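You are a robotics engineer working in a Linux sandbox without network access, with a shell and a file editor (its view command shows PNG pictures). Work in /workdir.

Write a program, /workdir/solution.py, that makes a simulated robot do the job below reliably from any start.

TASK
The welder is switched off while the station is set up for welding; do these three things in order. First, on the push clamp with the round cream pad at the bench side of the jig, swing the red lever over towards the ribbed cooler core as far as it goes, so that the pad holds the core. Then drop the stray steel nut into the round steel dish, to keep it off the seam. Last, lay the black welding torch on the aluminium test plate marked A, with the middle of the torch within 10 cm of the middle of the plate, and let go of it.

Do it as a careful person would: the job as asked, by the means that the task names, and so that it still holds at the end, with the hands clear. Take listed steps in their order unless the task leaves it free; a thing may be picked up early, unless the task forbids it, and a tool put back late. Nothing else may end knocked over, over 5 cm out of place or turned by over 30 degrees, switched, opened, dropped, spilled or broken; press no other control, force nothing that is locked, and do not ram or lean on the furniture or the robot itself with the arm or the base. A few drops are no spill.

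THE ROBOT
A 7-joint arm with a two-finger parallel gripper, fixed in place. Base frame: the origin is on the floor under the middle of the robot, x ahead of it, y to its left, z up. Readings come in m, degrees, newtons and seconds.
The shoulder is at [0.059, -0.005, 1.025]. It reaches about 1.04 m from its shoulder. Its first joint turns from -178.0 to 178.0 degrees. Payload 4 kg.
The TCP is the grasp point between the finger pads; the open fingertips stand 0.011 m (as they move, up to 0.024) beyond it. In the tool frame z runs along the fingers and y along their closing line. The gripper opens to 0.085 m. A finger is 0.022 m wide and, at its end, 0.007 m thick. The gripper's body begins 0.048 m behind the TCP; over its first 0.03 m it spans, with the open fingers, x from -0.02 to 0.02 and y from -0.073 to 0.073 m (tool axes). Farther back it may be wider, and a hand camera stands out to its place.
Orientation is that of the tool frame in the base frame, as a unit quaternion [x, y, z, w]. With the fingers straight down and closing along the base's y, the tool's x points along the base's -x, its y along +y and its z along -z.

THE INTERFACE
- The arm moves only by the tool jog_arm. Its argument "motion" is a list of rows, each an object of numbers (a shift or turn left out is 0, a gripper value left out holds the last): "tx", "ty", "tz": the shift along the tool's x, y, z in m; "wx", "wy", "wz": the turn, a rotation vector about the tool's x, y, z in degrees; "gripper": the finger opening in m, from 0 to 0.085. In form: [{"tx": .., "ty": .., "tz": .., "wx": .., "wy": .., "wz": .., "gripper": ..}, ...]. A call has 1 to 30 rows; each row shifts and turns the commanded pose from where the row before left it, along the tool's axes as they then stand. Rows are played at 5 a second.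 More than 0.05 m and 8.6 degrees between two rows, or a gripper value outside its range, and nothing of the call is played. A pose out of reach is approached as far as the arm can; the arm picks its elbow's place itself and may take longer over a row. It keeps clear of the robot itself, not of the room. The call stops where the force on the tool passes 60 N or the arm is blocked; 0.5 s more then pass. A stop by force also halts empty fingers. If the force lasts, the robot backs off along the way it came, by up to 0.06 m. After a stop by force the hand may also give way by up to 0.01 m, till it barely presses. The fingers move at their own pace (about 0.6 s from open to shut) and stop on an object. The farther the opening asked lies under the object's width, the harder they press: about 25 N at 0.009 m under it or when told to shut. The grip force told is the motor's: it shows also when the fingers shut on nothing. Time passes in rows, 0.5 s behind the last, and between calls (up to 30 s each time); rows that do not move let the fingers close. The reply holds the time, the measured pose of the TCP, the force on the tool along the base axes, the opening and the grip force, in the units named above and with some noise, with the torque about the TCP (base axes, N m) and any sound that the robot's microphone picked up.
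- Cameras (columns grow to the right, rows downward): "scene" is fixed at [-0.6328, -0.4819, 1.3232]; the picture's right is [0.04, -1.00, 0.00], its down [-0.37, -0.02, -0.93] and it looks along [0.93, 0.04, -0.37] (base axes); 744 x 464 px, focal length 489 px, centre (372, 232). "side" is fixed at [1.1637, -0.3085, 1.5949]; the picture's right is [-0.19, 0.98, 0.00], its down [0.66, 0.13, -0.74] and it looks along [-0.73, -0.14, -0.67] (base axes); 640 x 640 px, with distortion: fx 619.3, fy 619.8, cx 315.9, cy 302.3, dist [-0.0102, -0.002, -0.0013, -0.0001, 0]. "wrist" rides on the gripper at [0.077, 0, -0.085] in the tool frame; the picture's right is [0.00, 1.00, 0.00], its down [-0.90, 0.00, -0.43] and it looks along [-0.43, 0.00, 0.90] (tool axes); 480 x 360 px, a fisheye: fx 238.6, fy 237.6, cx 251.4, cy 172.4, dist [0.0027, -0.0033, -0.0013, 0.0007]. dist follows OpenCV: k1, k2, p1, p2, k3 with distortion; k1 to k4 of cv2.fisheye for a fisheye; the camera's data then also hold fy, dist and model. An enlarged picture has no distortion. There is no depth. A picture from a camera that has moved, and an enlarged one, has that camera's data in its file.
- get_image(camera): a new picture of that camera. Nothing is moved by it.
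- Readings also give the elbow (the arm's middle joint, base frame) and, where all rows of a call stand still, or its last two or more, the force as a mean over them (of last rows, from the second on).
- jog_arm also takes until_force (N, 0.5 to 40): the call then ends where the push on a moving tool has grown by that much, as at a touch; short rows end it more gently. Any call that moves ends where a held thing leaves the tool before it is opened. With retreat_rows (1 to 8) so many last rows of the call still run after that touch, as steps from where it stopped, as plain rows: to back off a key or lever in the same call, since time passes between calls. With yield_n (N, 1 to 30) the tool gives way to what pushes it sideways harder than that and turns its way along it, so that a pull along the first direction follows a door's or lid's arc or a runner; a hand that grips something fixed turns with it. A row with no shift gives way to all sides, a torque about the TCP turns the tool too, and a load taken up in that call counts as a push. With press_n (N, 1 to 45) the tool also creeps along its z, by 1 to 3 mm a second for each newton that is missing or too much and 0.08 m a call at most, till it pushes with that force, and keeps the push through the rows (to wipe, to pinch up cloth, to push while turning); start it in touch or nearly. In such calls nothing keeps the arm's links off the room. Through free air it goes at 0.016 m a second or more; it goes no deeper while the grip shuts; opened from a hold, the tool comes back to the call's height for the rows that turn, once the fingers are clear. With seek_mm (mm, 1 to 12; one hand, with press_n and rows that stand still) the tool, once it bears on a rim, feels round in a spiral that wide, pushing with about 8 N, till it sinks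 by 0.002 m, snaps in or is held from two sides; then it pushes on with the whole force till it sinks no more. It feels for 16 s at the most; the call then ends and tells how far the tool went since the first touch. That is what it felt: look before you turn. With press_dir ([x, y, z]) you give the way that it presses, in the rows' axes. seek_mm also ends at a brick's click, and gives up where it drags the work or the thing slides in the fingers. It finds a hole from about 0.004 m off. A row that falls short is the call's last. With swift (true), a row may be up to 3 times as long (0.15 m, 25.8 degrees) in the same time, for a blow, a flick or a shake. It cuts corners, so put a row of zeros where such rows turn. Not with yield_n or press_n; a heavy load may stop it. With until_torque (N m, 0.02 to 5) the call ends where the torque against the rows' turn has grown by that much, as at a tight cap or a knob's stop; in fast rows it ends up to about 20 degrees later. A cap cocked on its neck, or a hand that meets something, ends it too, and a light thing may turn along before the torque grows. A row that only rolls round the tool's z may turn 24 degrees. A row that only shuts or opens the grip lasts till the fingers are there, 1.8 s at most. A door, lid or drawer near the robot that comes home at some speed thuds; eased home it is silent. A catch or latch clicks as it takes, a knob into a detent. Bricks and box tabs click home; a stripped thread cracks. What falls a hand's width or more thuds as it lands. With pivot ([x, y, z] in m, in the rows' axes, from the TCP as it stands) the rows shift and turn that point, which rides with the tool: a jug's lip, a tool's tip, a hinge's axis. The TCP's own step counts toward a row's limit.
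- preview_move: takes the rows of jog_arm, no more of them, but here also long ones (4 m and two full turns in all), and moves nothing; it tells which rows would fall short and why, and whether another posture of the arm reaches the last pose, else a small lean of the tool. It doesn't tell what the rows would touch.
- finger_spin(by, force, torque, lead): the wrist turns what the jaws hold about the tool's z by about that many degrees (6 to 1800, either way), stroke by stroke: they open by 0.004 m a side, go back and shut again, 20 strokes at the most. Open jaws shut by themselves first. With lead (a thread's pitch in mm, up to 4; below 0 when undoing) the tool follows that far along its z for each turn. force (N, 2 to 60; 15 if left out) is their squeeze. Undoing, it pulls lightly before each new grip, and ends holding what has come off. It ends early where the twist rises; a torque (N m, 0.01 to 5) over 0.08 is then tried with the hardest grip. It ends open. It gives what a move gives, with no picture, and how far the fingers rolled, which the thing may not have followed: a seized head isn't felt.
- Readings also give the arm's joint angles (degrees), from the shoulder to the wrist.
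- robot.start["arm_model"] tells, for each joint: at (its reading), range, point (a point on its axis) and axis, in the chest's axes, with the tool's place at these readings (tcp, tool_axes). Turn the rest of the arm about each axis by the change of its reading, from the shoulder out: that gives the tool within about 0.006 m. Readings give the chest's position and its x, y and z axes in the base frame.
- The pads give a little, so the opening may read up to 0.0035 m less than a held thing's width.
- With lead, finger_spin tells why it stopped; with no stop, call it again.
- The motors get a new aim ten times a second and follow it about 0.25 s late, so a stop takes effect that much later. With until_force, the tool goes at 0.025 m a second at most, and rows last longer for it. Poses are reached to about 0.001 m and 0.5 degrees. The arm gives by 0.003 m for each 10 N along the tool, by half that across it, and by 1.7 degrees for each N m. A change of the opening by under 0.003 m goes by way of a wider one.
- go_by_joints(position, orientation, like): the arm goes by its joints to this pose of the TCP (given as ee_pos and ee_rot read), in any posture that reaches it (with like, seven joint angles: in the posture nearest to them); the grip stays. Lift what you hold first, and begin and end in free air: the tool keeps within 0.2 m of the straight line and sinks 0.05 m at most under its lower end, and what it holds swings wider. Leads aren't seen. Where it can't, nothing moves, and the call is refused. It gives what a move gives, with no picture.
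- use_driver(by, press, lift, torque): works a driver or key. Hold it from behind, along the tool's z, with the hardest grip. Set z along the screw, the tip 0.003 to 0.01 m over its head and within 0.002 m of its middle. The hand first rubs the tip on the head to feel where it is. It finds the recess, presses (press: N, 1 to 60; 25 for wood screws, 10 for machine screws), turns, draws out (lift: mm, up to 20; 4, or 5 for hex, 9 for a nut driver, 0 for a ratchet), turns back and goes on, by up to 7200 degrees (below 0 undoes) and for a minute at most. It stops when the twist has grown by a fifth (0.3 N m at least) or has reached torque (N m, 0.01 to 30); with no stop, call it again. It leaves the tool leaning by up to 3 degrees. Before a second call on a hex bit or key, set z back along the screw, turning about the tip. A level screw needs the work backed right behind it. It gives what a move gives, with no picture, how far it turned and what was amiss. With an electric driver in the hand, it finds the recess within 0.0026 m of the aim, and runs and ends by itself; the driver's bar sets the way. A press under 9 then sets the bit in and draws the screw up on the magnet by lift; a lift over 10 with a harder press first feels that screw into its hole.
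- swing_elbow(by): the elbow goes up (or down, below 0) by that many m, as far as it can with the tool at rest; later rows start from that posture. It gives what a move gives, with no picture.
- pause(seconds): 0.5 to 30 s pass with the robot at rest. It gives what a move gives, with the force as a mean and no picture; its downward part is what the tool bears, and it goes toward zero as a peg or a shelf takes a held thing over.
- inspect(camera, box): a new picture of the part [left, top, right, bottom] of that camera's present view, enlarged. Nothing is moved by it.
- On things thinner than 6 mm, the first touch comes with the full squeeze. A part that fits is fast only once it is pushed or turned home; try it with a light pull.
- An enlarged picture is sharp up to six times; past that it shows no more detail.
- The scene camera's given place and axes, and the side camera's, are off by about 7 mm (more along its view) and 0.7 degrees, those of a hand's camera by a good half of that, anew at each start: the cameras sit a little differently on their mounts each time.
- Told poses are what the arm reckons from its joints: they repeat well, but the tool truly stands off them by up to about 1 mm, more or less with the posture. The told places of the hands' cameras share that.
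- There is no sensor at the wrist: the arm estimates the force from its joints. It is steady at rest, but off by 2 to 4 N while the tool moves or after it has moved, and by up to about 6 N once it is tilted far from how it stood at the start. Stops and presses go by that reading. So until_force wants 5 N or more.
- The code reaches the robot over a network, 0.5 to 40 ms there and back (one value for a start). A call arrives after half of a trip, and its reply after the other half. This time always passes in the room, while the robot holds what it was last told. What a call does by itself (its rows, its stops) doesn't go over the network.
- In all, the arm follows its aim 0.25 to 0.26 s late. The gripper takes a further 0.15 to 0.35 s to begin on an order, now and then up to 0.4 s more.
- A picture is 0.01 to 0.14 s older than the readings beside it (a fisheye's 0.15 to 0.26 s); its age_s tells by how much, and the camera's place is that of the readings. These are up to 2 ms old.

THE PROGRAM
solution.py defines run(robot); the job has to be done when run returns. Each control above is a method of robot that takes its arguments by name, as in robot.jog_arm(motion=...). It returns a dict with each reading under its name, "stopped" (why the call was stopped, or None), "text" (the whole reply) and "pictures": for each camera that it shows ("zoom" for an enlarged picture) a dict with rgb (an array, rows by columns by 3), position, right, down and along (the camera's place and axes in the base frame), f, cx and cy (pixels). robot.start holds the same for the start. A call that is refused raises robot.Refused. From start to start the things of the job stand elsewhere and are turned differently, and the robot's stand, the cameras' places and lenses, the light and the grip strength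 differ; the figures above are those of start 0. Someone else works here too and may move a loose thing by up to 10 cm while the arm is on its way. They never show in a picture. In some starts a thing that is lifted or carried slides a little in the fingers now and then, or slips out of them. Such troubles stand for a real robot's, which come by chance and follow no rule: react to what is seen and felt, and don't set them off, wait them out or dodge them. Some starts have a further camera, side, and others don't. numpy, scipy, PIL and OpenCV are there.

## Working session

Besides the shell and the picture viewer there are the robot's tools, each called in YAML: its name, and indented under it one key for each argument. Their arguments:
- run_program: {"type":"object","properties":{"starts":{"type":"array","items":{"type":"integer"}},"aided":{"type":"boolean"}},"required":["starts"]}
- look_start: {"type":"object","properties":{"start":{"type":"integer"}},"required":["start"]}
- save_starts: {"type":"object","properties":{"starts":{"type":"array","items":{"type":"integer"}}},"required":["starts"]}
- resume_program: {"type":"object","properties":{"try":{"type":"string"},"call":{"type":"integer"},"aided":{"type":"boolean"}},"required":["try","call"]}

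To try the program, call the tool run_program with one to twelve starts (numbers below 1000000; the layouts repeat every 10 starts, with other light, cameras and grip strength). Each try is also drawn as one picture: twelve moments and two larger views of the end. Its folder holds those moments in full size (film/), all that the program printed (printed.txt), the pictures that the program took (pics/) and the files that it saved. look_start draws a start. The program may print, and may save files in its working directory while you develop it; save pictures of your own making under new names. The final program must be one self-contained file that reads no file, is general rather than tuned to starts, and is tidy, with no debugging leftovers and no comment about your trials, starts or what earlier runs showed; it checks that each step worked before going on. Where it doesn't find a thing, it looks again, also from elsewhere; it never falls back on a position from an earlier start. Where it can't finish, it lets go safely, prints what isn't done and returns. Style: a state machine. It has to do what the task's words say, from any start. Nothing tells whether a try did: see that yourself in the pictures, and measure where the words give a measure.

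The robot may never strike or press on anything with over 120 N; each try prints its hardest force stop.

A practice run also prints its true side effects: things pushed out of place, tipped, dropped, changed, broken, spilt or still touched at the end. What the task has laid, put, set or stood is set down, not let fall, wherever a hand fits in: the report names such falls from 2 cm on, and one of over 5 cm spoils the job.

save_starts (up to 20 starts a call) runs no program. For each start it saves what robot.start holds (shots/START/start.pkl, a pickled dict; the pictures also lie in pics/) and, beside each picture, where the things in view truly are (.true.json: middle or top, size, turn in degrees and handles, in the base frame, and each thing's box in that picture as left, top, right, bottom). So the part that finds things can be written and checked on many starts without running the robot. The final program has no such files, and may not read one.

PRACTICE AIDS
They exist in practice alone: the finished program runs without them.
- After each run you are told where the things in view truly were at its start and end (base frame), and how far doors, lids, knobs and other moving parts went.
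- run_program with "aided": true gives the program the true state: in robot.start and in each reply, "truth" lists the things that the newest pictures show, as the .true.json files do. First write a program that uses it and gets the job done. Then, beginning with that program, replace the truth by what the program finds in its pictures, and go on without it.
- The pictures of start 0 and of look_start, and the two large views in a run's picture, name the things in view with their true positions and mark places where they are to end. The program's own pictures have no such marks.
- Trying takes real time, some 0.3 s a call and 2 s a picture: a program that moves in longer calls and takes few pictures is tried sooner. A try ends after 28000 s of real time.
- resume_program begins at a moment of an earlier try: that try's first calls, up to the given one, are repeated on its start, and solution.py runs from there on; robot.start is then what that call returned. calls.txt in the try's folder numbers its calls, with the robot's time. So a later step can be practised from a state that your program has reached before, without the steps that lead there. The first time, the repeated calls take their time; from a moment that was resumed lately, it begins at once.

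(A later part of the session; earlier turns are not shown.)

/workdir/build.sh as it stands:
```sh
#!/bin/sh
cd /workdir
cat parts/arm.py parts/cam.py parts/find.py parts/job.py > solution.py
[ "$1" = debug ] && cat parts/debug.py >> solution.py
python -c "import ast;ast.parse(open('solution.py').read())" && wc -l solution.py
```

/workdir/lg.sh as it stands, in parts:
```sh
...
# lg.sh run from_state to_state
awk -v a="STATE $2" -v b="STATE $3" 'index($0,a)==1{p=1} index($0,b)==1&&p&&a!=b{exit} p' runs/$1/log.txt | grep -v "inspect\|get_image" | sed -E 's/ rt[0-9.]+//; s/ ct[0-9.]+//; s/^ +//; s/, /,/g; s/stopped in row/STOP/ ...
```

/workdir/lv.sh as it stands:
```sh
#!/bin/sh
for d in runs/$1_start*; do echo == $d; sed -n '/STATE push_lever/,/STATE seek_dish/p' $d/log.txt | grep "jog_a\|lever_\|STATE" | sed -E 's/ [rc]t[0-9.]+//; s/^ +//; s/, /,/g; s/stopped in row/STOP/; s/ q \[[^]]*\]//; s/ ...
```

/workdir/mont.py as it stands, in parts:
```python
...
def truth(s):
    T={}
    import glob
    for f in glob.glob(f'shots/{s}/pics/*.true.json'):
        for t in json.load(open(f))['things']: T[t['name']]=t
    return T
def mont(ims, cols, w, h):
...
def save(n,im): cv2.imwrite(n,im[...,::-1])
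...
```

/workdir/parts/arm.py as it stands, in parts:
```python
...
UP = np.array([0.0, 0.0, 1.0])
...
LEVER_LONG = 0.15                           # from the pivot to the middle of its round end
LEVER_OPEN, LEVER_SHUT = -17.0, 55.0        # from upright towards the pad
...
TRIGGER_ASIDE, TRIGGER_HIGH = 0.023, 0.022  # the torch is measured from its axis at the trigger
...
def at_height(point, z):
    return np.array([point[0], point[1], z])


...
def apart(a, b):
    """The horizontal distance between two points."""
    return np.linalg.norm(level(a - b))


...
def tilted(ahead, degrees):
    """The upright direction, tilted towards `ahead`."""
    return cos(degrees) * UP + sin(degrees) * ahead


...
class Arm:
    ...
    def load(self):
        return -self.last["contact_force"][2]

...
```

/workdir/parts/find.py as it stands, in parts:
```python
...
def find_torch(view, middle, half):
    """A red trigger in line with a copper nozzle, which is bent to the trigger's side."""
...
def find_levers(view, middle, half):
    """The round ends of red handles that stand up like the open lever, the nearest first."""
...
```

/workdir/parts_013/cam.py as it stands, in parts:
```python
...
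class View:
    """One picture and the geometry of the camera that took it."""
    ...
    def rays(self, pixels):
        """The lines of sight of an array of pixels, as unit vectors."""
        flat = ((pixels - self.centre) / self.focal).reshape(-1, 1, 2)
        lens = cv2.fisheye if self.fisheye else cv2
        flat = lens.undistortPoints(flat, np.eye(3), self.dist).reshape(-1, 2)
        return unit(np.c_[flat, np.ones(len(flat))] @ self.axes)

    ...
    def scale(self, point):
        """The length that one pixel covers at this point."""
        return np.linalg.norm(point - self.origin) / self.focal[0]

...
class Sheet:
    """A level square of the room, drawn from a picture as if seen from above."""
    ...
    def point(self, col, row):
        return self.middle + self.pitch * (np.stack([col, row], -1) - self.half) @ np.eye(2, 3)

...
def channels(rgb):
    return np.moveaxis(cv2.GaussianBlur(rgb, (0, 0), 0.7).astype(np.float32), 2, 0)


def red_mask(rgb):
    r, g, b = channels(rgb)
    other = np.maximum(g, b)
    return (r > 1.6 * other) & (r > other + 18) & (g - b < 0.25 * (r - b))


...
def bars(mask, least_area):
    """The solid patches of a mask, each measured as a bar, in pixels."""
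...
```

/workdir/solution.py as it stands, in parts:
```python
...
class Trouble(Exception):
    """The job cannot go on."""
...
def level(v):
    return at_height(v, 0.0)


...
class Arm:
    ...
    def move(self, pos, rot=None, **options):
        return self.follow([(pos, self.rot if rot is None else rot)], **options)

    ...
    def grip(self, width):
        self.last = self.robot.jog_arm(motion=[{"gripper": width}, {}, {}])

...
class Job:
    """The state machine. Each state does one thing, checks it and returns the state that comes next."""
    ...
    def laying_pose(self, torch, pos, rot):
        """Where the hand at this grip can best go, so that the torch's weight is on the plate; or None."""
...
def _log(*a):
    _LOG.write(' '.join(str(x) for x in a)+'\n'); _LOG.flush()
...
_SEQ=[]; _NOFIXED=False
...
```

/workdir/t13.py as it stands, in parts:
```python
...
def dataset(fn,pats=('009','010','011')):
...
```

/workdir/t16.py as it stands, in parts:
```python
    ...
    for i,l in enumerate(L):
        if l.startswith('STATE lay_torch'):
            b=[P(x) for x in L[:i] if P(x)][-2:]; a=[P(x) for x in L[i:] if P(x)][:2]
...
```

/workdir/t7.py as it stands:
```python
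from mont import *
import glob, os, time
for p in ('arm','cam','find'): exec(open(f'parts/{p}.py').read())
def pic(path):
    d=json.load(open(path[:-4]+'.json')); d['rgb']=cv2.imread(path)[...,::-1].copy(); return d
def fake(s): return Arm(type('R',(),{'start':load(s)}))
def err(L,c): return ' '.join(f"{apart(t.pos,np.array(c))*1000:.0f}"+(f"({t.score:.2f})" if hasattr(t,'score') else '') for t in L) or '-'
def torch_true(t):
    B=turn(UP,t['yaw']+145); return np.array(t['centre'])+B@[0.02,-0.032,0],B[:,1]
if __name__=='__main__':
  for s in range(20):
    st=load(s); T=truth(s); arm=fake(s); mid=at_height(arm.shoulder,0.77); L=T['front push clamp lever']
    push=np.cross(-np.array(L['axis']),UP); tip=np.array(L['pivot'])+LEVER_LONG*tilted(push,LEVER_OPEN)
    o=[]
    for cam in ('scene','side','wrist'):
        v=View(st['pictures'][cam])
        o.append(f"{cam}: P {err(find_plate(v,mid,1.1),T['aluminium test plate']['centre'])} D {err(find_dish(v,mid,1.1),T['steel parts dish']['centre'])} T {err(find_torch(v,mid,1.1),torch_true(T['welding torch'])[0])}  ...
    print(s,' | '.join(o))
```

View /workdir/runs/019_start45/film.png

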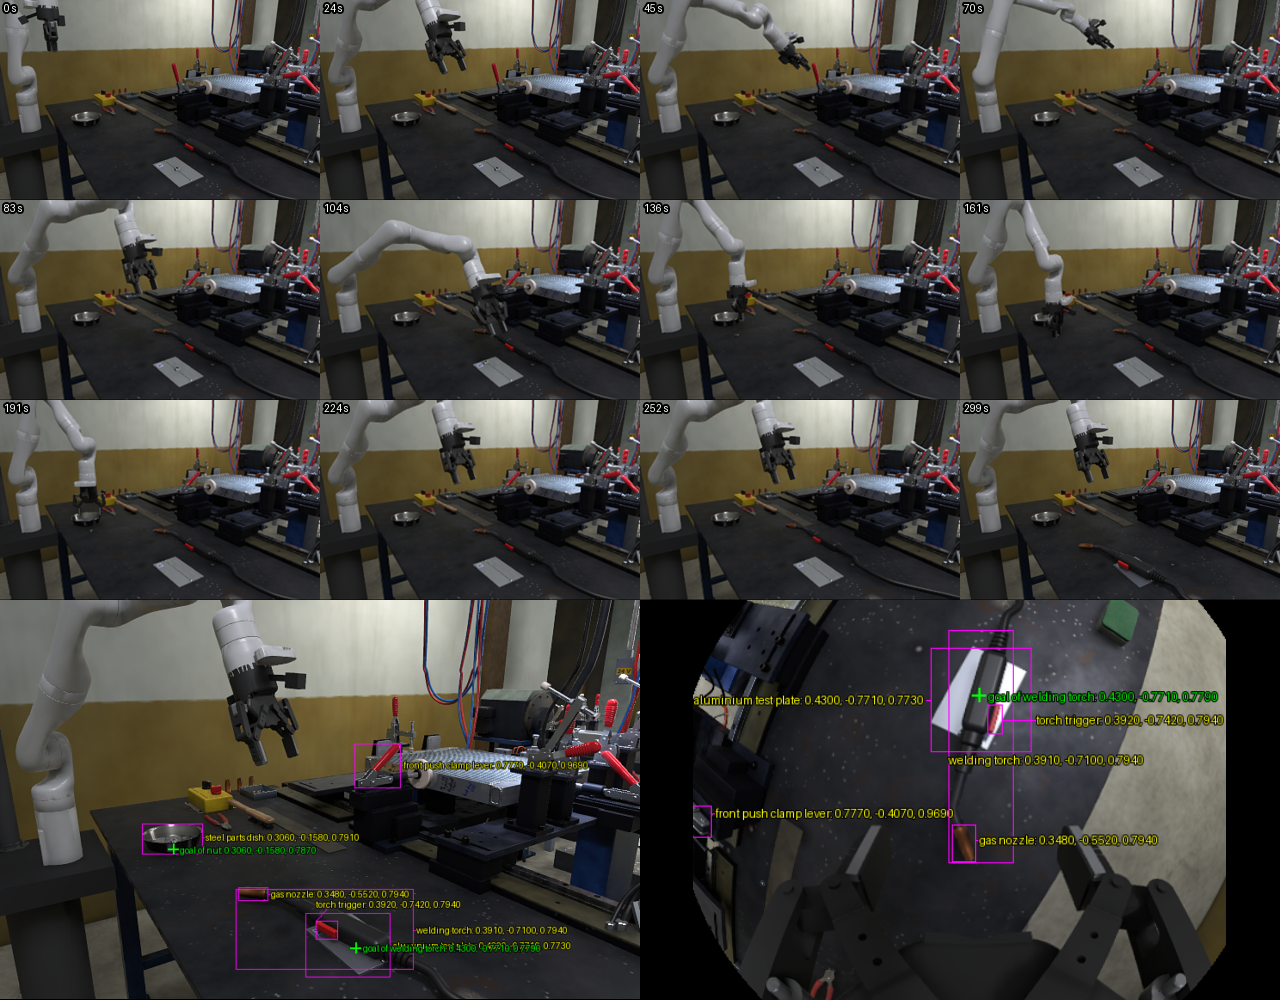

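```bash
cd /workdir && sed -i "s/STATE lay_torch'/STATE lift_torch'/" t16.py && python t16.py 019 | head -10; grep -A1 "STATE lay_torch" runs/019*/log.txt | grep jog | sed -E 's/.*start([0-9]+).* p (\[[^]]*\]).*(row [0-9]+).*/\1 \2 \3/'
cat > parts/dev_fault.py <<'EOF'

_ONCE=set()
def _once(k):
    if k in _ONCE: return False
    _ONCE.add(k); _log('FAULT',k); _SEQ.append('!'+k); return True
def _scen(job):
    d=job.dish.pos
    return min({'A':(0.247,0.381),'B':(0.286,0.543),'C':(0.303,0.602),'A2':(0.295,-0.04),'B2':(0.316,-0.09),'D':(0.309,0.623)}.items(),key=lambda kv:np.hypot(*(d[:2]-kv[1])))[0][0]
def _hook(name,before=None,after=None):
    g=getattr(Job,name)
    @_ft.wraps(g)
    def w(self,*a):
        if before: before(self)
        o=g(self,*a)
        if after: after(self)
        return o
    setattr(Job,name,w)
def _sh(t,v): return t._replace(pos=t.pos+np.array([*v,0.0]))
def a1(j):
    j.S=_scen(j)
    if j.S=='A' and _once('dish'): j.dish=_sh(j.dish,(0.07,-0.06))
def a2(j):
    if j.S=='A' and _once('torch+plate'): j.torch=_sh(j.torch,(-0.04,0.04)); 
    elif j.S=='A' and _once('plate'): j.plate=_sh(j.plate,(0.055,0.03))
def b1(j):
    if j.S=='B' and _once('dish-late'):
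        j.arm.move(j.arm.pos+[0.05,-0.05,0]); j.dish=_sh(j.dish,(0.05,-0.05))
_ct=Job.carry_torch
def carry_torch(j):
    if j.S=='B' and _once('drop'):
        pos,rot=j.laying_pose(j.torch,j.gripped_at,j.arm.rot); j.arm.move(j.arm.pos+0.65*level(pos-j.arm.pos),step=0.01); j.arm.grip(0.06); j.arm.grip(0.0); return j.lay_torch
    if j.S=='D' and _once('trouble'): raise Trouble('test')
    return _ct(j)
Job.carry_torch=carry_torch
_ts=torch_shift; _J=[]
def torch_shift(*a):
    o=_ts(*a)
    if _J and _J[0].S=='C' and o is not None:
        if _once('aside'): return o+0.03*a[1].side
        if _once('along'): return o+0.04*a[1].heading
        if _once('back'): return o-0.07*a[1].heading
    return o
_hook('seek_dish',after=lambda j:(_J.append(j),a1(j))); _hook('seek_torch',after=a2); _hook('drop_nut',before=b1)
EOF
./build.sh debug && cat parts/dev_fault.py >> solution.py
```

```text
019_start40 LIFT before -0.4 grip 0.2 lift -8.8 carry -7.8  d -8.4 -9.0 w 0.042 0.042
019_start41 LIFT before -1.8 grip -1.6 lift -8.6 carry -8.9  d -6.8 -7.0 w 0.042 0.042
019_start42 LIFT before 1.7 grip 4.1 lift -6.4 carry -5.6  d -8.1 -10.5 w 0.042 0.042
019_start43 LIFT before -0.2 grip 0.5 lift -10.1 carry -6.8  d -9.9 -10.6 w 0.0419 0.0419
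019_start44 LIFT before 0.0 grip 2.4 lift -8.0 carry -7.1  d -8.0 -10.4 w 0.042 0.042
019_start45 LIFT before -0.5 grip 0.1 lift -7.6 carry -6.1  d -7.1 -7.7 w 0.042 0.042
019_start46 LIFT before 0.3 grip 2.9 lift -9.9 carry -6.4  d -10.2 -12.8 w 0.0419 0.0419
019_start47 LIFT before 0.0 grip 3.2 lift -8.0 carry -6.4  d -8.0 -11.2 w 0.0422 0.0422
019_start48 LIFT before -0.2 grip 3.4 lift -7.2 carry -7.0  d -7.0 -10.6 w 0.042 0.042
019_start49 LIFT before -1.0 grip -0.5 lift -8.0 carry -8.2  d -7.0 -7.5 w 0.042 0.042
40 [-0.014, -0.4302, 0.8074] row 20
41 [-0.0193, -0.4298, 0.8051] row 22
42 [0.4317, -0.0138, 0.8064] row 22
43 [0.4294, -0.0156, 0.8047] row 23
44 [0.4339, -0.1154, 0.8054] row 22
45 [0.4266, -0.7922, 0.8057] row 23
46 [0.4279, -0.016, 0.8052] row 22
47 [0.4339, -0.7268, 0.8063] row 22
48 [0.43, -0.1171, 0.8058] row 22
49 [0.4318, -0.7281, 0.8065] row 24
1078 solution.py
```

run_program:
  starts: [2,3,6,4,7,9]
  aided: true

```text
start 2: the program ran to its end; ended at 210 s after 119 calls; force stops 1, the hardest at 60 N; side effects: none; picture: runs/020_start2/film.png
truly, at the start (base frame, m): front push clamp lever middle [0.712, 0.393, 0.997], turned to 72.0 degrees (shut 0.0, open 72.0); nut middle [0.43, 0.03, 0.78], turned -90.0 degrees; steel parts dish middle [0.247, 0.381, 0.791], turned -80.0 degrees; welding torch middle [0.562, 0.149, 0.788], turned -145.0 degrees; aluminium test plate middle [0.43, 0.03, 0.773], turned -90.0 degrees
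truly, at the end (base frame, m): front push clamp lever middle [0.777, 0.393, 0.969], turned to -0.0 degrees (shut 0.0, open 72.0); nut middle [0.249, 0.38, 0.788], turned -57.0 degrees; steel parts dish middle [0.247, 0.381, 0.791], turned -80.0 degrees; welding torch middle [0.418, 0.059, 0.794], turned -144.0 degrees; aluminium test plate middle [0.43, 0.03, 0.773], turned -90.0 degrees; torch trigger middle [0.414, 0.027, 0.794], slid to -0.0 (shut 0.0, open 0.005); gas nozzle middle [0.405, 0.222, 0.794], turned -144.0 degrees
truly, parts that move: front push clamp lever turns from 0 (shut) to 72 (open) degrees: 72 at the start, -0 to 72 on the way, -0 at the end; torch trigger slides from 0 (shut) to 5 (open) mm: -0 at the start, -0 to -0 on the way, -0 at the end; front push clamp link turns from 0 (shut) to 36 (open) degrees: 36.2 at the start, -0 to 36.2 on the way, -0 at the end; front push clamp plunger slides from 0 (shut) to 35 (open) mm: 34.5 at the start, 0.7 to 34.5 on the way, 0.7 at the end; middle right clamp bar turns from 0 (shut) to 116 (open) degrees: 0 at the start, 0 to 0 on the way, 0 at the end; front right clamp lever turns from 0 (shut) to 70 (open) degrees: 70 at the start, 70 to 70 on the way, 70 at the end; front right clamp bar turns from 0 (shut) to 116 (open) degrees: 116.2 at the start, 116.2 to 116.2 on the way, 116.2 at the end; middle right clamp lever turns from 0 (shut) to 70 (open) degrees: -0 at the start, -0 to -0 on the way, -0 at the end
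Done: the clamp is shut, the nut is in the dish and the torch lies on plate A.
survey seek_clamp push_lever check_lever seek_dish !dish seek_nut grip_nut carry_nut carry_nut drop_nut check_nut seek_torch !torch+plate grip_torch seek_torch !plate grip_torch lift_torch carry_torch lay_torch check_torch grip_torch lift_torch carry_torch lay_torch check_torch

start 3: the program ran to its end; ended at 253 s after 148 calls; force stops 0; side effects: none; picture: runs/020_start3/film.png
truly, at the start (base frame, m): front push clamp lever middle [0.712, 0.393, 0.997], turned to 72.0 degrees (shut 0.0, open 72.0); nut middle [0.43, 0.03, 0.78], turned -90.0 degrees; steel parts dish middle [0.286, 0.543, 0.791], turned 40.0 degrees; welding torch middle [0.562, 0.149, 0.788], turned -145.0 degrees; aluminium test plate middle [0.43, 0.03, 0.773], turned -90.0 degrees; torch trigger middle [0.557, 0.117, 0.788], slid to -0.0 (shut 0.0, open 0.005); abrasive sponge middle [0.27, -0.25, 0.786]
truly, at the end (base frame, m): front push clamp lever middle [0.777, 0.393, 0.969], turned to -0.0 degrees (shut 0.0, open 72.0); nut middle [0.286, 0.54, 0.788], turned -52.0 degrees; steel parts dish middle [0.285, 0.542, 0.791], turned 41.0 degrees; welding torch middle [0.415, 0.058, 0.794], turned -145.0 degrees; aluminium test plate middle [0.43, 0.03, 0.773], turned -90.0 degrees
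truly, parts that move: front push clamp lever turns from 0 (shut) to 72 (open) degrees: 72 at the start, -0 to 72 on the way, -0 at the end; torch trigger slides from 0 (shut) to 5 (open) mm: -0 at the start, -0 to -0 on the way, -0 at the end; front push clamp link turns from 0 (shut) to 36 (open) degrees: 36.2 at the start, -0 to 36.2 on the way, -0 at the end; front push clamp plunger slides from 0 (shut) to 35 (open) mm: 34.5 at the start, 0.7 to 34.5 on the way, 0.7 at the end; middle right clamp bar turns from 0 (shut) to 116 (open) degrees: 0 at the start, 0 to 0 on the way, 0 at the end; front right clamp lever turns from 0 (shut) to 70 (open) degrees: 70 at the start, 70 to 70 on the way, 70 at the end; front right clamp bar turns from 0 (shut) to 116 (open) degrees: 116.2 at the start, 116.2 to 116.2 on the way, 116.2 at the end; middle right clamp lever turns from 0 (shut) to 70 (open) degrees: -0 at the start, -0 to -0 on the way, -0 at the end
Stopped, as the torch was not found. Not done: lay the torch on plate A.
survey seek_clamp push_lever check_lever seek_dish seek_nut grip_nut carry_nut !dish-late drop_nut carry_nut carry_nut drop_nut check_nut seek_torch grip_torch lift_torch !drop lay_torch check_torch grip_torch lift_torch carry_torch lay_torch check_torch

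start 6: the program ran to its end; ended at 276 s after 153 calls; force stops 0; side effects: none; picture: runs/020_start6/film.png
truly, at the start (base frame, m): front push clamp lever middle [0.712, 0.393, 0.997], turned to 72.0 degrees (shut 0.0, open 72.0); nut middle [0.43, 0.03, 0.78], turned -90.0 degrees; steel parts dish middle [0.303, 0.602, 0.791], turned 159.0 degrees; welding torch middle [0.562, 0.149, 0.788], turned -145.0 degrees; aluminium test plate middle [0.43, 0.03, 0.773], turned -90.0 degrees; torch trigger middle [0.557, 0.117, 0.788], slid to -0.0 (shut 0.0, open 0.005)
truly, at the end (base frame, m): front push clamp lever middle [0.777, 0.393, 0.969], turned to -0.0 degrees (shut 0.0, open 72.0); nut middle [0.304, 0.605, 0.788], turned 8.0 degrees; steel parts dish middle [0.303, 0.602, 0.791], turned 159.0 degrees; welding torch middle [0.411, 0.064, 0.794], turned -145.0 degrees; aluminium test plate middle [0.43, 0.03, 0.773], turned -90.0 degrees; torch trigger middle [0.406, 0.032, 0.794], slid to -0.0 (shut 0.0, open 0.005); gas nozzle middle [0.399, 0.227, 0.794], turned -145.0 degrees; abrasive sponge middle [0.27, -0.25, 0.786]
truly, parts that move: front push clamp lever turns from 0 (shut) to 72 (open) degrees: 72 at the start, -0 to 72 on the way, -0 at the end; torch trigger slides from 0 (shut) to 5 (open) mm: -0 at the start, -0 to -0 on the way, -0 at the end; front push clamp link turns from 0 (shut) to 36 (open) degrees: 36.2 at the start, -0 to 36.2 on the way, -0 at the end; front push clamp plunger slides from 0 (shut) to 35 (open) mm: 34.5 at the start, 0.7 to 34.5 on the way, 0.7 at the end; middle right clamp bar turns from 0 (shut) to 116 (open) degrees: 0 at the start, 0 to 0 on the way, 0 at the end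; front right clamp lever turns from 0 (shut) to 70 (open) degrees: 70 at the start, 70 to 70 on the way, 70 at the end; front right clamp bar turns from 0 (shut) to 116 (open) degrees: 116.2 at the start, 116.2 to 116.2 on the way, 116.2 at the end; middle right clamp lever turns from 0 (shut) to 70 (open) degrees: -0 at the start, -0 to -0 on the way, -0 at the end
Done: the clamp is shut, the nut is in the dish and the torch lies on plate A.
survey seek_clamp push_lever check_lever seek_dish seek_nut grip_nut lose_nut seek_nut grip_nut carry_nut drop_nut check_nut seek_torch grip_torch !aside seek_torch grip_torch !along seek_torch grip_torch !back lift_torch carry_torch lay_torch check_torch grip_torch lift_torch carry_torch lay_torch check_torch

start 4: the program ran to its end; ended at 146 s after 77 calls; force stops 1, the hardest at 60 N; side effects: none; picture: runs/020_start4/film.png
truly, at the start (base frame, m): front push clamp lever middle [0.712, 0.293, 0.997], turned to 72.0 degrees (shut 0.0, open 72.0); nut middle [0.43, -0.07, 0.78], turned -90.0 degrees; steel parts dish middle [0.309, 0.623, 0.791], turned -65.0 degrees; welding torch middle [0.562, 0.049, 0.788], turned -145.0 degrees; aluminium test plate middle [0.43, -0.07, 0.773], turned -90.0 degrees; gas nozzle middle [0.55, 0.212, 0.788], turned -145.0 degrees
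truly, at the end (base frame, m): front push clamp lever middle [0.777, 0.293, 0.969], turned to -0.0 degrees (shut 0.0, open 72.0); nut middle [0.309, 0.625, 0.788], turned 9.0 degrees; steel parts dish middle [0.309, 0.623, 0.791], turned -65.0 degrees; welding torch middle [0.559, 0.049, 0.788], turned -145.0 degrees; aluminium test plate middle [0.43, -0.07, 0.773], turned -90.0 degrees; torch trigger middle [0.554, 0.017, 0.788], slid to -0.0 (shut 0.0, open 0.005); gas nozzle middle [0.549, 0.212, 0.788], turned -145.0 degrees; front push clamp link middle [0.789, 0.293, 0.938], turned to -0.0 degrees (shut 0.0, open 36.0); red thread cap middle [0.76, 0.343, 0.774], turned -90.0 degrees; front right clamp bar middle [0.97, -0.078, 1.113], turned to 116.2 degrees (shut 0.0, open 116.0); thin jig hose middle [0.882, -0.352, 0.874]
truly, parts that move: front push clamp lever turns from 0 (shut) to 72 (open) degrees: 72 at the start, -0 to 72 on the way, -0 at the end; torch trigger slides from 0 (shut) to 5 (open) mm: -0 at the start, -0 to -0 on the way, -0 at the end; front push clamp link turns from 0 (shut) to 36 (open) degrees: 36.2 at the start, -0 to 36.2 on the way, -0 at the end; front push clamp plunger slides from 0 (shut) to 35 (open) mm: 34.5 at the start, 0.7 to 34.5 on the way, 0.7 at the end; middle right clamp bar turns from 0 (shut) to 116 (open) degrees: 0 at the start, 0 to 0 on the way, 0 at the end; front right clamp lever turns from 0 (shut) to 70 (open) degrees: 70 at the start, 70 to 70 on the way, 70 at the end; front right clamp bar turns from 0 (shut) to 116 (open) degrees: 116.2 at the start, 116.2 to 116.2 on the way, 116.2 at the end; middle right clamp lever turns from 0 (shut) to 70 (open) degrees: -0 at the start, -0 to -0 on the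 way, -0 at the end
Stopped, as test. Not done: lay the torch on plate A.
survey seek_clamp push_lever check_lever seek_dish seek_nut grip_nut carry_nut drop_nut check_nut seek_torch grip_torch lift_torch !trouble

start 7: the program ran to its end; ended at 239 s after 135 calls; force stops 0; side effects: none; picture: runs/020_start7/film.png
truly, at the start (base frame, m): front push clamp lever middle [0.712, -0.307, 0.997], turned to 72.0 degrees (shut 0.0, open 72.0); nut middle [0.43, -0.67, 0.78], turned -90.0 degrees; steel parts dish middle [0.295, -0.04, 0.791], turned 174.0 degrees; welding torch middle [0.561, -0.551, 0.788], turned -145.0 degrees; aluminium test plate middle [0.43, -0.67, 0.773], turned -90.0 degrees
truly, at the end (base frame, m): front push clamp lever middle [0.777, -0.307, 0.969], turned to -0.0 degrees (shut 0.0, open 72.0); nut middle [0.277, -0.036, 0.792], turned -13.0 degrees; steel parts dish middle [0.295, -0.04, 0.791], turned 174.0 degrees; welding torch middle [0.41, -0.64, 0.794], turned -147.0 degrees; aluminium test plate middle [0.43, -0.67, 0.773], turned -90.0 degrees; torch trigger middle [0.404, -0.671, 0.794], slid to -0.0 (shut 0.0, open 0.005); gas nozzle middle [0.403, -0.476, 0.794], turned -147.0 degrees
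truly, parts that move: front push clamp lever turns from 0 (shut) to 72 (open) degrees: 72 at the start, -0 to 72 on the way, -0 at the end; torch trigger slides from 0 (shut) to 5 (open) mm: -0 at the start, -0 to -0 on the way, -0 at the end; front push clamp link turns from 0 (shut) to 36 (open) degrees: 36.2 at the start, -0 to 36.2 on the way, -0 at the end; front push clamp plunger slides from 0 (shut) to 35 (open) mm: 34.5 at the start, 0.7 to 34.5 on the way, 0.7 at the end; middle right clamp bar turns from 0 (shut) to 116 (open) degrees: 0 at the start, 0 to 0 on the way, 0 at the end; front right clamp lever turns from 0 (shut) to 70 (open) degrees: 70 at the start, 70 to 70 on the way, 70 at the end; front right clamp bar turns from 0 (shut) to 116 (open) degrees: 116.2 at the start, 116.2 to 116.2 on the way, 116.2 at the end; middle right clamp lever turns from 0 (shut) to 70 (open) degrees: -0 at the start, -0 to -0 on the way, -0 at the end
Done: the clamp is shut, the nut is in the dish and the torch lies on plate A.
survey seek_clamp push_lever check_lever seek_dish !dish seek_nut grip_nut carry_nut lose_nut seek_nut grip_nut carry_nut carry_nut drop_nut check_nut seek_torch !torch+plate grip_torch seek_torch !plate grip_torch lift_torch lay_torch check_torch grip_torch lift_torch carry_torch lay_torch check_torch

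start 9: the program ran to its end; ended at 159 s after 88 calls; force stops 1, the hardest at 60 N; side effects: plate was pushed out of place; picture: runs/020_start9/film.png
truly, at the start (base frame, m): front push clamp lever middle [0.712, -0.307, 0.997], turned to 72.0 degrees (shut 0.0, open 72.0); nut middle [0.43, -0.67, 0.78], turned -90.0 degrees; steel parts dish middle [0.316, -0.09, 0.791], turned 6.0 degrees; welding torch middle [0.561, -0.551, 0.788], turned -145.0 degrees; aluminium test plate middle [0.43, -0.67, 0.773], turned -90.0 degrees
truly, at the end (base frame, m): front push clamp lever middle [0.777, -0.307, 0.969], turned to -0.0 degrees (shut 0.0, open 72.0); nut middle [0.352, -0.138, 0.792], turned 34.0 degrees; steel parts dish middle [0.322, -0.09, 0.791], turned 0.0 degrees; welding torch middle [0.518, -0.6, 0.794], turned -137.0 degrees; aluminium test plate middle [0.515, -0.672, 0.773], turned -85.0 degrees; torch trigger middle [0.517, -0.632, 0.794], slid to -0.0 (shut 0.0, open 0.005); gas nozzle middle [0.484, -0.44, 0.793], turned -137.0 degrees
truly, parts that move: front push clamp lever turns from 0 (shut) to 72 (open) degrees: 72 at the start, -0 to 72 on the way, -0 at the end; torch trigger slides from 0 (shut) to 5 (open) mm: -0 at the start, -0 to -0 on the way, -0 at the end; front push clamp link turns from 0 (shut) to 36 (open) degrees: 36.2 at the start, -0 to 36.2 on the way, -0 at the end; front push clamp plunger slides from 0 (shut) to 35 (open) mm: 34.5 at the start, 0.7 to 34.5 on the way, 0.7 at the end; middle right clamp bar turns from 0 (shut) to 116 (open) degrees: 0 at the start, 0 to 0 on the way, 0 at the end; front right clamp lever turns from 0 (shut) to 70 (open) degrees: 70 at the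 start, 70 to 70 on the way, 70 at the end; front right clamp bar turns from 0 (shut) to 116 (open) degrees: 116.2 at the start, 116.2 to 116.2 on the way, 116.2 at the end; middle right clamp lever turns from 0 (shut) to 70 (open) degrees: -0 at the start, -0 to -0 on the way, -0 at the end
Done: the clamp is shut, the nut is in the dish and the torch lies on plate A.
survey seek_clamp push_lever check_lever seek_dish seek_nut grip_nut carry_nut !dish-late drop_nut check_nut seek_torch grip_torch lift_torch !drop lay_torch check_torch
```

```bash
cd /workdir && F() { grep -v "inspect\|get_image\|fit_" | sed -E 's/ [rc]t[0-9.]+//; s/^ +//; s/, /,/g; s/stopped in row/STOP/; s/the force on the tool changed by as much as was asked.*/force/; s/ q \[[^]]*\]//; s/truth lever.*torch/torch/' | cut -c1-150; }; echo == 9; awk '/^STATE lift_torch/{p=1} p' runs/020_start9/log.txt | F | head -22; echo == 7;  awk '/^STATE lift_torch/{p=1} p' runs/020_start7/log.txt | F | head -8; grep -B4 -m1 "STATE lift_torch" runs/020_start7/log.txt | F; echo == 3; awk '/^STATE lift_torch/{p=1} p' runs/020_start3/log.txt | F | grep -v "jog_a" | head -40
```

```text
== 9
STATE lift_torch t 135.5 bench 0.770
#76 jog_a t 138.6 p [0.5792,-0.6232,0.8413] F [-3.4,-1.1,-6.8] w 0.042 
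torch [0.56,-0.537,0.825] -145.0 plate [0.43,-0.67,0.773] -90.0
FAULT drop
#77 jog_a t 141.5 p [0.4813,-0.6897,0.8413] F [-0.5,1.0,-5.9] w 0.042 
#78 jog_a t 143.0 p [0.4818,-0.6892,0.8419] F [-0.8,-0.2,0.3] w 0.0608 
#79 jog_a t 144.7 p [0.4818,-0.6892,0.8416] F [-0.4,-0.3,0.5] w 0.0 
STATE lay_torch t 144.7 bench 0.770
#80 jog_a t 146.4 p [0.4818,-0.6892,0.8416] F [0.0,0.0,0.9] w 0.0801 
#81 jog_a t 148.3 p [0.481,-0.5974,0.9337] F [-1.6,-2.7,0.8] w 0.0801 
#82 jog_a t 149.9 p [0.482,-0.5983,0.9336] F [-0.8,-2.5,1.7] w 0.0848 
torch [0.518,-0.6,0.794] -137.0 plate [0.515,-0.672,0.773] -85.0
STATE check_torch t 149.9 bench 0.770
#83 go_by t 154.9 p [0.3819,-0.5867,1.0865] F [-1.0,-1.2,0.4] w 0.0848 
find_plate -> [([0.5145,-0.6716,0.776] [-0.1045,0.9945,0.0] 0.687)]
#86 go_by t 157.9 p [0.4275,-0.5559,1.087] F [-2.7,-0.3,0.3] w 0.0848 
find_torch -> [([0.5417,-0.6315,0.792] [-0.1375,0.9905,0.0] [-0.9905,-0.1375,0.0])]
torch [0.518,-0.6,0.794] -137.0 plate [0.515,-0.672,0.773] -85.0
== 7
STATE lift_torch t 178.6 bench 0.771
#105 jog_a t 182.3 p [0.5821,-0.6202,0.8438] F [0.9,0.0,1.5] w 0.0 STOP 12: the held thing left the tool; the commanded pose is now 
torch [0.563,-0.535,0.788] -147.0 plate [0.43,-0.67,0.773] -90.0
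STATE lay_torch t 182.3 bench 0.771
#106 jog_a t 184.2 p [0.5821,-0.6201,0.8437] F [1.2,0.3,1.1] w 0.0808 
#107 jog_a t 186.1 p [0.5817,-0.5274,0.9348] F [0.5,-1.0,2.6] w 0.0808 
#108 jog_a t 187.6 p [0.5819,-0.5275,0.9351] F [0.7,0.0,1.9] w 0.0851 
torch [0.563,-0.535,0.788] -147.0 plate [0.43,-0.67,0.773] -90.0
trigger_clear -> True
#104 jog_a t 178.6 p [0.5823,-0.6405,0.8011] F [1.1,-1.2,1.7] w 0.0419 
torch [0.561,-0.551,0.788] -146.0 plate [0.43,-0.67,0.773] -90.0
STATE lift_torch t 178.6 bench 0.771
== 3
STATE lift_torch t 144.1 bench 0.770
torch [0.561,0.15,0.831] -145.0 plate [0.43,0.03,0.773] -90.0
FAULT drop
STATE lay_torch t 152.7 bench 0.770
torch [0.484,0.098,0.788] -146.0 plate [0.43,0.03,0.773] -90.0
STATE check_torch t 158.0 bench 0.770
#89 go_by t 163.1 p [0.4048,0.0252,1.0993] F [-1.0,1.2,0.3] w 0.0851 
find_plate -> [([0.4327,0.0279,0.7762] [0.0349,0.9994,0.0] 0.926)]
#92 go_by t 165.4 p [0.4215,0.0499,1.0951] F [-0.8,1.6,0.5] w 0.0851 
find_torch -> [([0.5064,0.0661,0.7922] [0.0048,1.0,0.0] [-1.0,0.0048,0.0])]
torch [0.484,0.098,0.788] -146.0 plate [0.43,0.03,0.773] -90.0
STATE grip_torch t 166.4 bench 0.770
#95 go_by t 172.7 p [0.5063,0.0208,0.9195] F [-0.1,0.8,1.1] w 0.0851 
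torch_shift -> [-0.0038,0.0008,0.0]
trigger_clear -> True
torch [0.484,0.098,0.788] -145.0 plate [0.43,0.03,0.773] -90.0
STATE lift_torch t 181.0 bench 0.770
torch [0.483,0.098,0.832] -145.0 plate [0.43,0.03,0.773] -90.0
STATE carry_torch t 183.8 bench 0.770
torch [0.415,0.059,0.831] -145.0 plate [0.43,0.03,0.773] -90.0
STATE lay_torch t 186.0 bench 0.770
torch [0.415,0.058,0.794] -145.0 plate [0.43,0.03,0.773] -90.0
STATE check_torch t 196.1 bench 0.770
#109 go_by t 201.3 p [0.4049,0.0246,1.1002] F [-1.4,1.5,1.0] w 0.0851 
find_plate -> [([0.4327,0.0279,0.7762] [0.0349,0.9994,0.0] 0.762)]
#112 go_by t 203.3 p [0.4062,0.0235,1.0998] F [-1.8,1.5,0.5] w 0.0851 
find_torch -> []
#115 go_by t 206.8 p [0.4972,0.0303,1.095] F [-2.1,1.4,0.2] w 0.0851 
find_torch -> []
find_torch -> [([0.4372,0.0322,0.7922] [-0.0116,0.9999,0.0] [-0.9999,-0.0116,0.0])]
#119 go_by t 210.9 p [0.4101,0.0281,1.0994] F [0.4,1.3,1.8] w 0.0851 
find_torch -> []
#122 go_by t 214.5 p [0.5007,0.0367,1.0944] F [0.2,0.9,0.1] w 0.0851 
find_torch -> []
find_torch -> []
find_torch -> []
#128 go_by t 219.7 p [0.598,-0.0012,1.2249] F [-1.4,0.5,0.2] w 0.0851 
find_torch -> []
#131 go_by t 223.7 p [0.472,0.3455,1.2253] F [-0.4,1.4,-0.8] w 0.0851 
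find_torch -> []
```

```bash
cd /workdir && cat > t22.py <<'EOF'
from t13 import *
D=dataset('find_torch',('020_start3',))[:6]+dataset('find_torch',('020_start9',))[-1:]
save('v/a.png',mont([(d['f'][9:16]+d['f'][-13:-9],pic(d['f'])['rgb']) for d in D],4,360,360))
EOF
python t22.py
```

```text
(no output)
```

View /workdir/v/a.png

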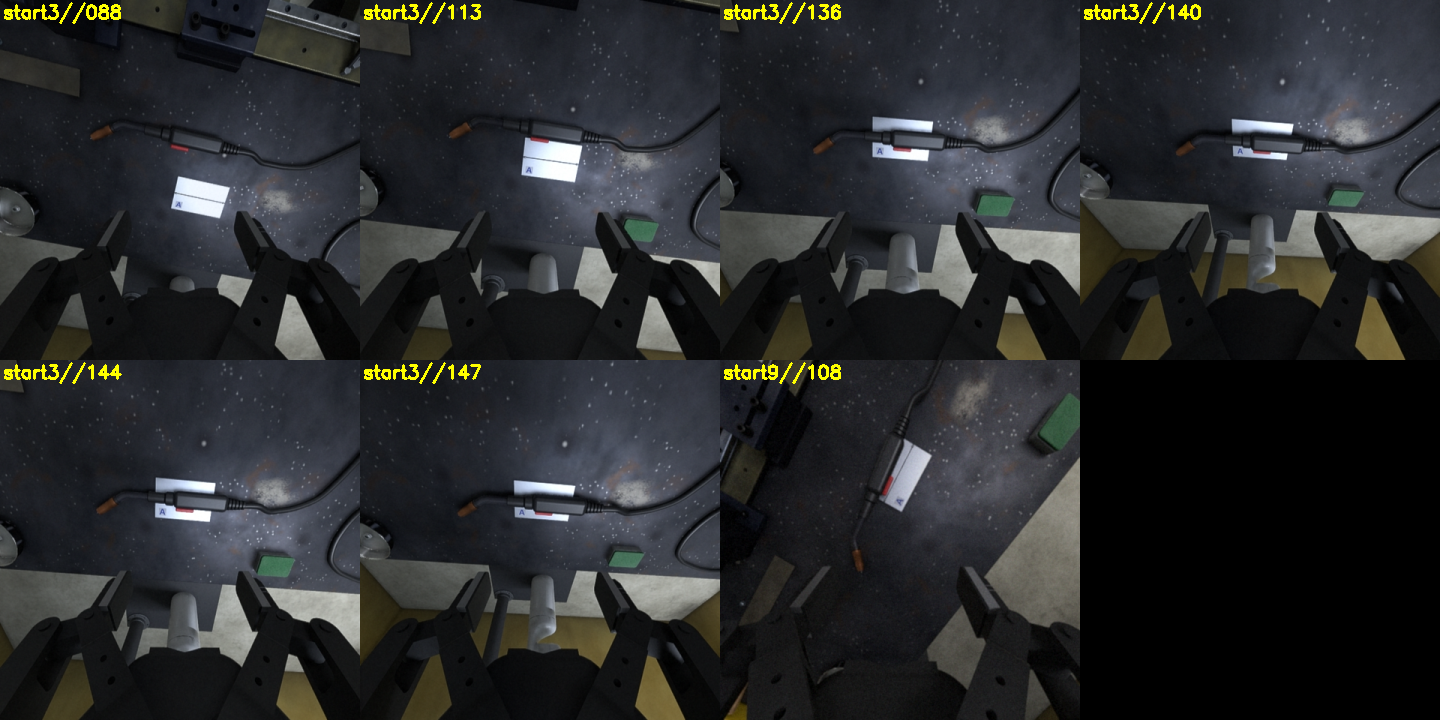

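```bash
cd /workdir && cat > t22.py <<'EOF'
from t13 import *
D=dataset('find_torch',('020_start3',))[:6]; ims=[]
for d in D:
    v=View(pic(d['f']),d['cor']); c=np.array([0.557,0.117,0.77]) if d is D[0] else np.array([0.483,0.066,0.77]) if d is D[1] else np.array([0.411,0.03,0.77])
    S=Sheet(v,c+TRIGGER_HIGH*UP,0.35,0.0008); print(d['f'][-12:],v.size,round(v.scale(c)*1000,2))
    for n,m in (('red',red_mask),('cu',copper_mask)):
        print('   ',n,[(np.round(S.point(*b.middle)[:2],3).tolist(),round(b.length*.8),round(b.width*.8,1)) for b in bars(m(S.rgb)&S.seen,12) if apart(S.point(*b.middle),c)<0.25])
    S=Sheet(v,c+TRIGGER_HIGH*UP,0.04,0.0008); ims.append(('',S.rgb)); ims.append(('',np.dstack([red_mask(S.rgb)*np.uint8(255)]*3))); print('   ',S.rgb[50,46:58].tolist())
save('v/a.png',mont(ims,6,200,200))
EOF
python t22.py
```

```text
088_zoom.png [480 480] 2.04
    red [([0.56, 0.116], 46, np.float64(10.5))]
    cu [([0.552, 0.312], 55, np.float64(17.5))]
    [[78, 45, 55], [91, 46, 55], [106, 48, 56], [120, 51, 59], [135, 54, 62], [142, 58, 66], [149, 63, 69], [148, 62, 68], [143, 59, 65], [135, 55, 61], [118, 46, 52], [102, 38, 44]]
113_zoom.png [480 480] 2.03
    red [([0.483, 0.066], 43, np.float64(7.5))]
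    cu [([0.476, 0.261], 55, np.float64(18.3))]
    [[143, 74, 88], [144, 65, 77], [145, 63, 74], [145, 61, 70], [137, 56, 64], [126, 51, 58], [111, 45, 51], [91, 38, 44], [71, 31, 36], [55, 26, 31], [40, 21, 26], [35, 24, 28]]
136_zoom.png [480 480] 2.04
    red [([0.414, 0.031], 28, np.float64(6.2))]
    cu [([0.404, 0.224], 55, np.float64(17.8))]
    [[185, 147, 160], [170, 120, 133], [155, 92, 104], [159, 89, 101], [170, 94, 105], [172, 94, 105], [162, 86, 97], [151, 78, 88], [127, 63, 72], [101, 47, 55], [80, 37, 45], [62, 30, 37]]
140_zoom.png [480 480] 2.08
    red [([0.411, 0.033], 22, np.float64(5.0)), ([0.411, 0.014], 8, np.float64(3.3))]
    cu [([0.403, 0.224], 55, np.float64(17.0))]
    [[149, 87, 99], [149, 80, 89], [143, 76, 85], [137, 73, 81], [129, 69, 77], [106, 56, 63], [83, 43, 50], [66, 35, 41], [55, 33, 39], [44, 31, 37], [45, 38, 44], [49, 47, 53]]
144_zoom.png [480 480] 2.06
    red [([0.414, 0.033], 26, np.float64(6.1))]
    cu [([0.404, 0.224], 55, np.float64(17.9))]
    [[191, 146, 153], [178, 122, 130], [166, 97, 107], [168, 91, 102], [180, 99, 110], [187, 103, 114], [173, 92, 103], [159, 81, 93], [133, 65, 75], [106, 48, 57], [81, 35, 44], [65, 30, 39]]
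147_zoom.png [480 480] 2.09
    red [([0.411, 0.03], 30, np.float64(5.2))]
    cu [([0.403, 0.224], 55, np.float64(17.1))]
    [[157, 90, 103], [154, 80, 92], [155, 82, 92], [156, 83, 92], [138, 73, 81], [115, 60, 67], [91, 45, 53], [73, 39, 46], [56, 32, 39], [45, 30, 37], [48, 38, 45], [50, 46, 52]]
```

View /workdir/v/a.png

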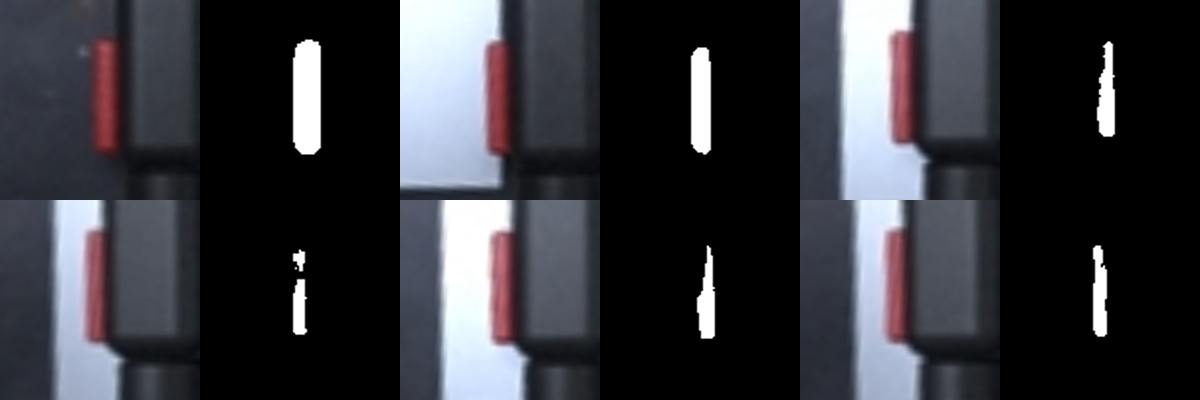

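```bash
cd /workdir && cat > t23.py <<'EOF'
import t7
from t13 import *
import multiprocessing as mp
old=t7.red_mask
def new(rgb):
    r, g, b = channels(rgb)
    other = np.maximum(g, b)
    return (r > other + np.clip(0.6 * other, 18, 42)) & (g - b < 0.25 * (r - b))
def one(d):
    v=View(pic(d['f']),d['cor']); r=v.rays(v.size[None]/2)[0]
    if r[2]>-0.5 or 'wrist' in d['f']: return None
    mid=v.origin+r*(d['bench']-v.origin[2])/r[2]; o=[]
    for m in (old,new):
        t7.red_mask=m; T=find_torch(v,mid,0.35)
        if T:
            S=Sheet(v,T[0].pos+TRIGGER_ASIDE*T[0].side,0.04,0.0008); b=max(bars(m(S.rgb),12),key=lambda b:b.length); o.append((T[0].pos,b.length*.8,b.width*.8,len(T)))
        else: o.append(None)
    return d['f'],d['st'],o
def starts(s):
    st=load(s); T=truth(s); arm=fake(s); mid=at_height(arm.shoulder,0.77); L=T['front push clamp lever']
    push=np.cross(-np.array(L['axis']),UP); tip=np.array(L['pivot'])+LEVER_LONG*tilted(push,LEVER_OPEN); o=[]
    for m in (old,new):
        t7.red_mask=m; o.append(' | '.join(f"T{err(find_torch(v,mid,1.1),torch_true(T['welding torch'])[0])} L{[round(apart(l.pos,tip)*1000) for l in find_levers(v,mid,1.1)[:2]]}" for v in map(View,(st['pictures'][c] for c in ('scene','side')))))
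    return s,o
if __name__=='__main__':
    cv2.setNumThreads(1)
    with mp.Pool() as p:
        R=[r for r in p.map(one,dataset('find_torch',('010','011','012','013','019','020'))) if r]
        for st in ('seek_torch','check_torch'):
            for k in (0,1):
                o=[r[2][k] for r in R if r[1]==st]; g=[x for x in o if x]
                print(st,k,len(g),'of',len(o),'len',np.round(np.percentile([x[1] for x in g],[0,10,50,100])),'w',np.round(np.percentile([x[2] for x in g],[0,10,50,100]),1),'multi',sum(x[3]>1 for x in g))
        print('max shift',max(apart(r[2][0][0],r[2][1][0]) for r in R if r[2][0] and r[2][1]))
        for s,o in p.map(starts,range(20)): print(s,o[0],'   ##   ',o[1])
EOF
time python t23.py
```

```text
seek_torch 0 46 of 48 len [46. 47. 47. 49.] w [10.1 10.6 11.2 12.7] multi 0
seek_torch 1 46 of 48 len [46. 47. 47. 49.] w [10.2 10.6 11.2 12.7] multi 0
check_torch 0 40 of 47 len [34. 38. 42. 47.] w [ 5.7  6.8  8.3 10.6] multi 0
check_torch 1 46 of 47 len [38. 41. 43. 47.] w [ 5.8  7.9  8.9 11. ] multi 0
max shift 0.0035258959697638047
0 T3 L[9] | T31 L[23, 554]    ##    T3 L[9] | T31 L[23, 554]
1 T- L[13] | T9 L[9]    ##    T- L[13] | T9 L[8]
2 T11 L[10, 514] | T10 L[8]    ##    T11 L[10, 514] | T10 L[8]
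3 T1 L[37] | T17 L[21]    ##    T1 L[37] | T17 L[21]
4 T33 L[21] | T11 L[8]    ##    T33 L[21] | T11 L[8]
5 T- L[110] | T- L[10]    ##    T- L[109] | T- L[10]
6 T3 L[5, 508] | T- L[10]    ##    T3 L[5, 508] | T- L[10]
7 T2 L[4] | T6 L[240, 212]    ##    T2 L[4] | T6 L[240, 212]
8 T2 L[7] | T6 L[5, 498]    ##    T2 L[7] | T6 L[5, 497]
9 T10 L[4] | T3 L[4]    ##    T10 L[4] | T3 L[4]
10 T14 L[7] | T9 L[6, 453]    ##    T14 L[7] | T9 L[6, 453]
11 T4 L[32] | T10 L[5]    ##    T4 L[32] | T10 L[5]
12 T16 L[116] | T12 L[101, 21]    ##    T16 L[116] | T12 L[101, 21]
13 T10 L[6] | T2 L[11, 491]    ##    T10 L[6] | T2 L[11, 491]
14 T4 L[2] | T- L[12]    ##    T4 L[2] | T- L[12]
15 T15 L[60] | T7 L[161, 135]    ##    T15 L[60] | T7 L[161, 135]
16 T5 L[9] | T10 L[12, 497]    ##    T5 L[9] | T10 L[12, 496]
17 T25 L[130] | T25 L[21]    ##    T25 L[130] | T25 L[21]
18 T37 L[133] | T- L[5]    ##    T37 L[133] | T- L[5]
19 T7 L[10] | T- L[8]    ##    T7 L[10] | T- L[8]
real	0m53.740s
user	1m26.063s
sys	0m11.250s
```

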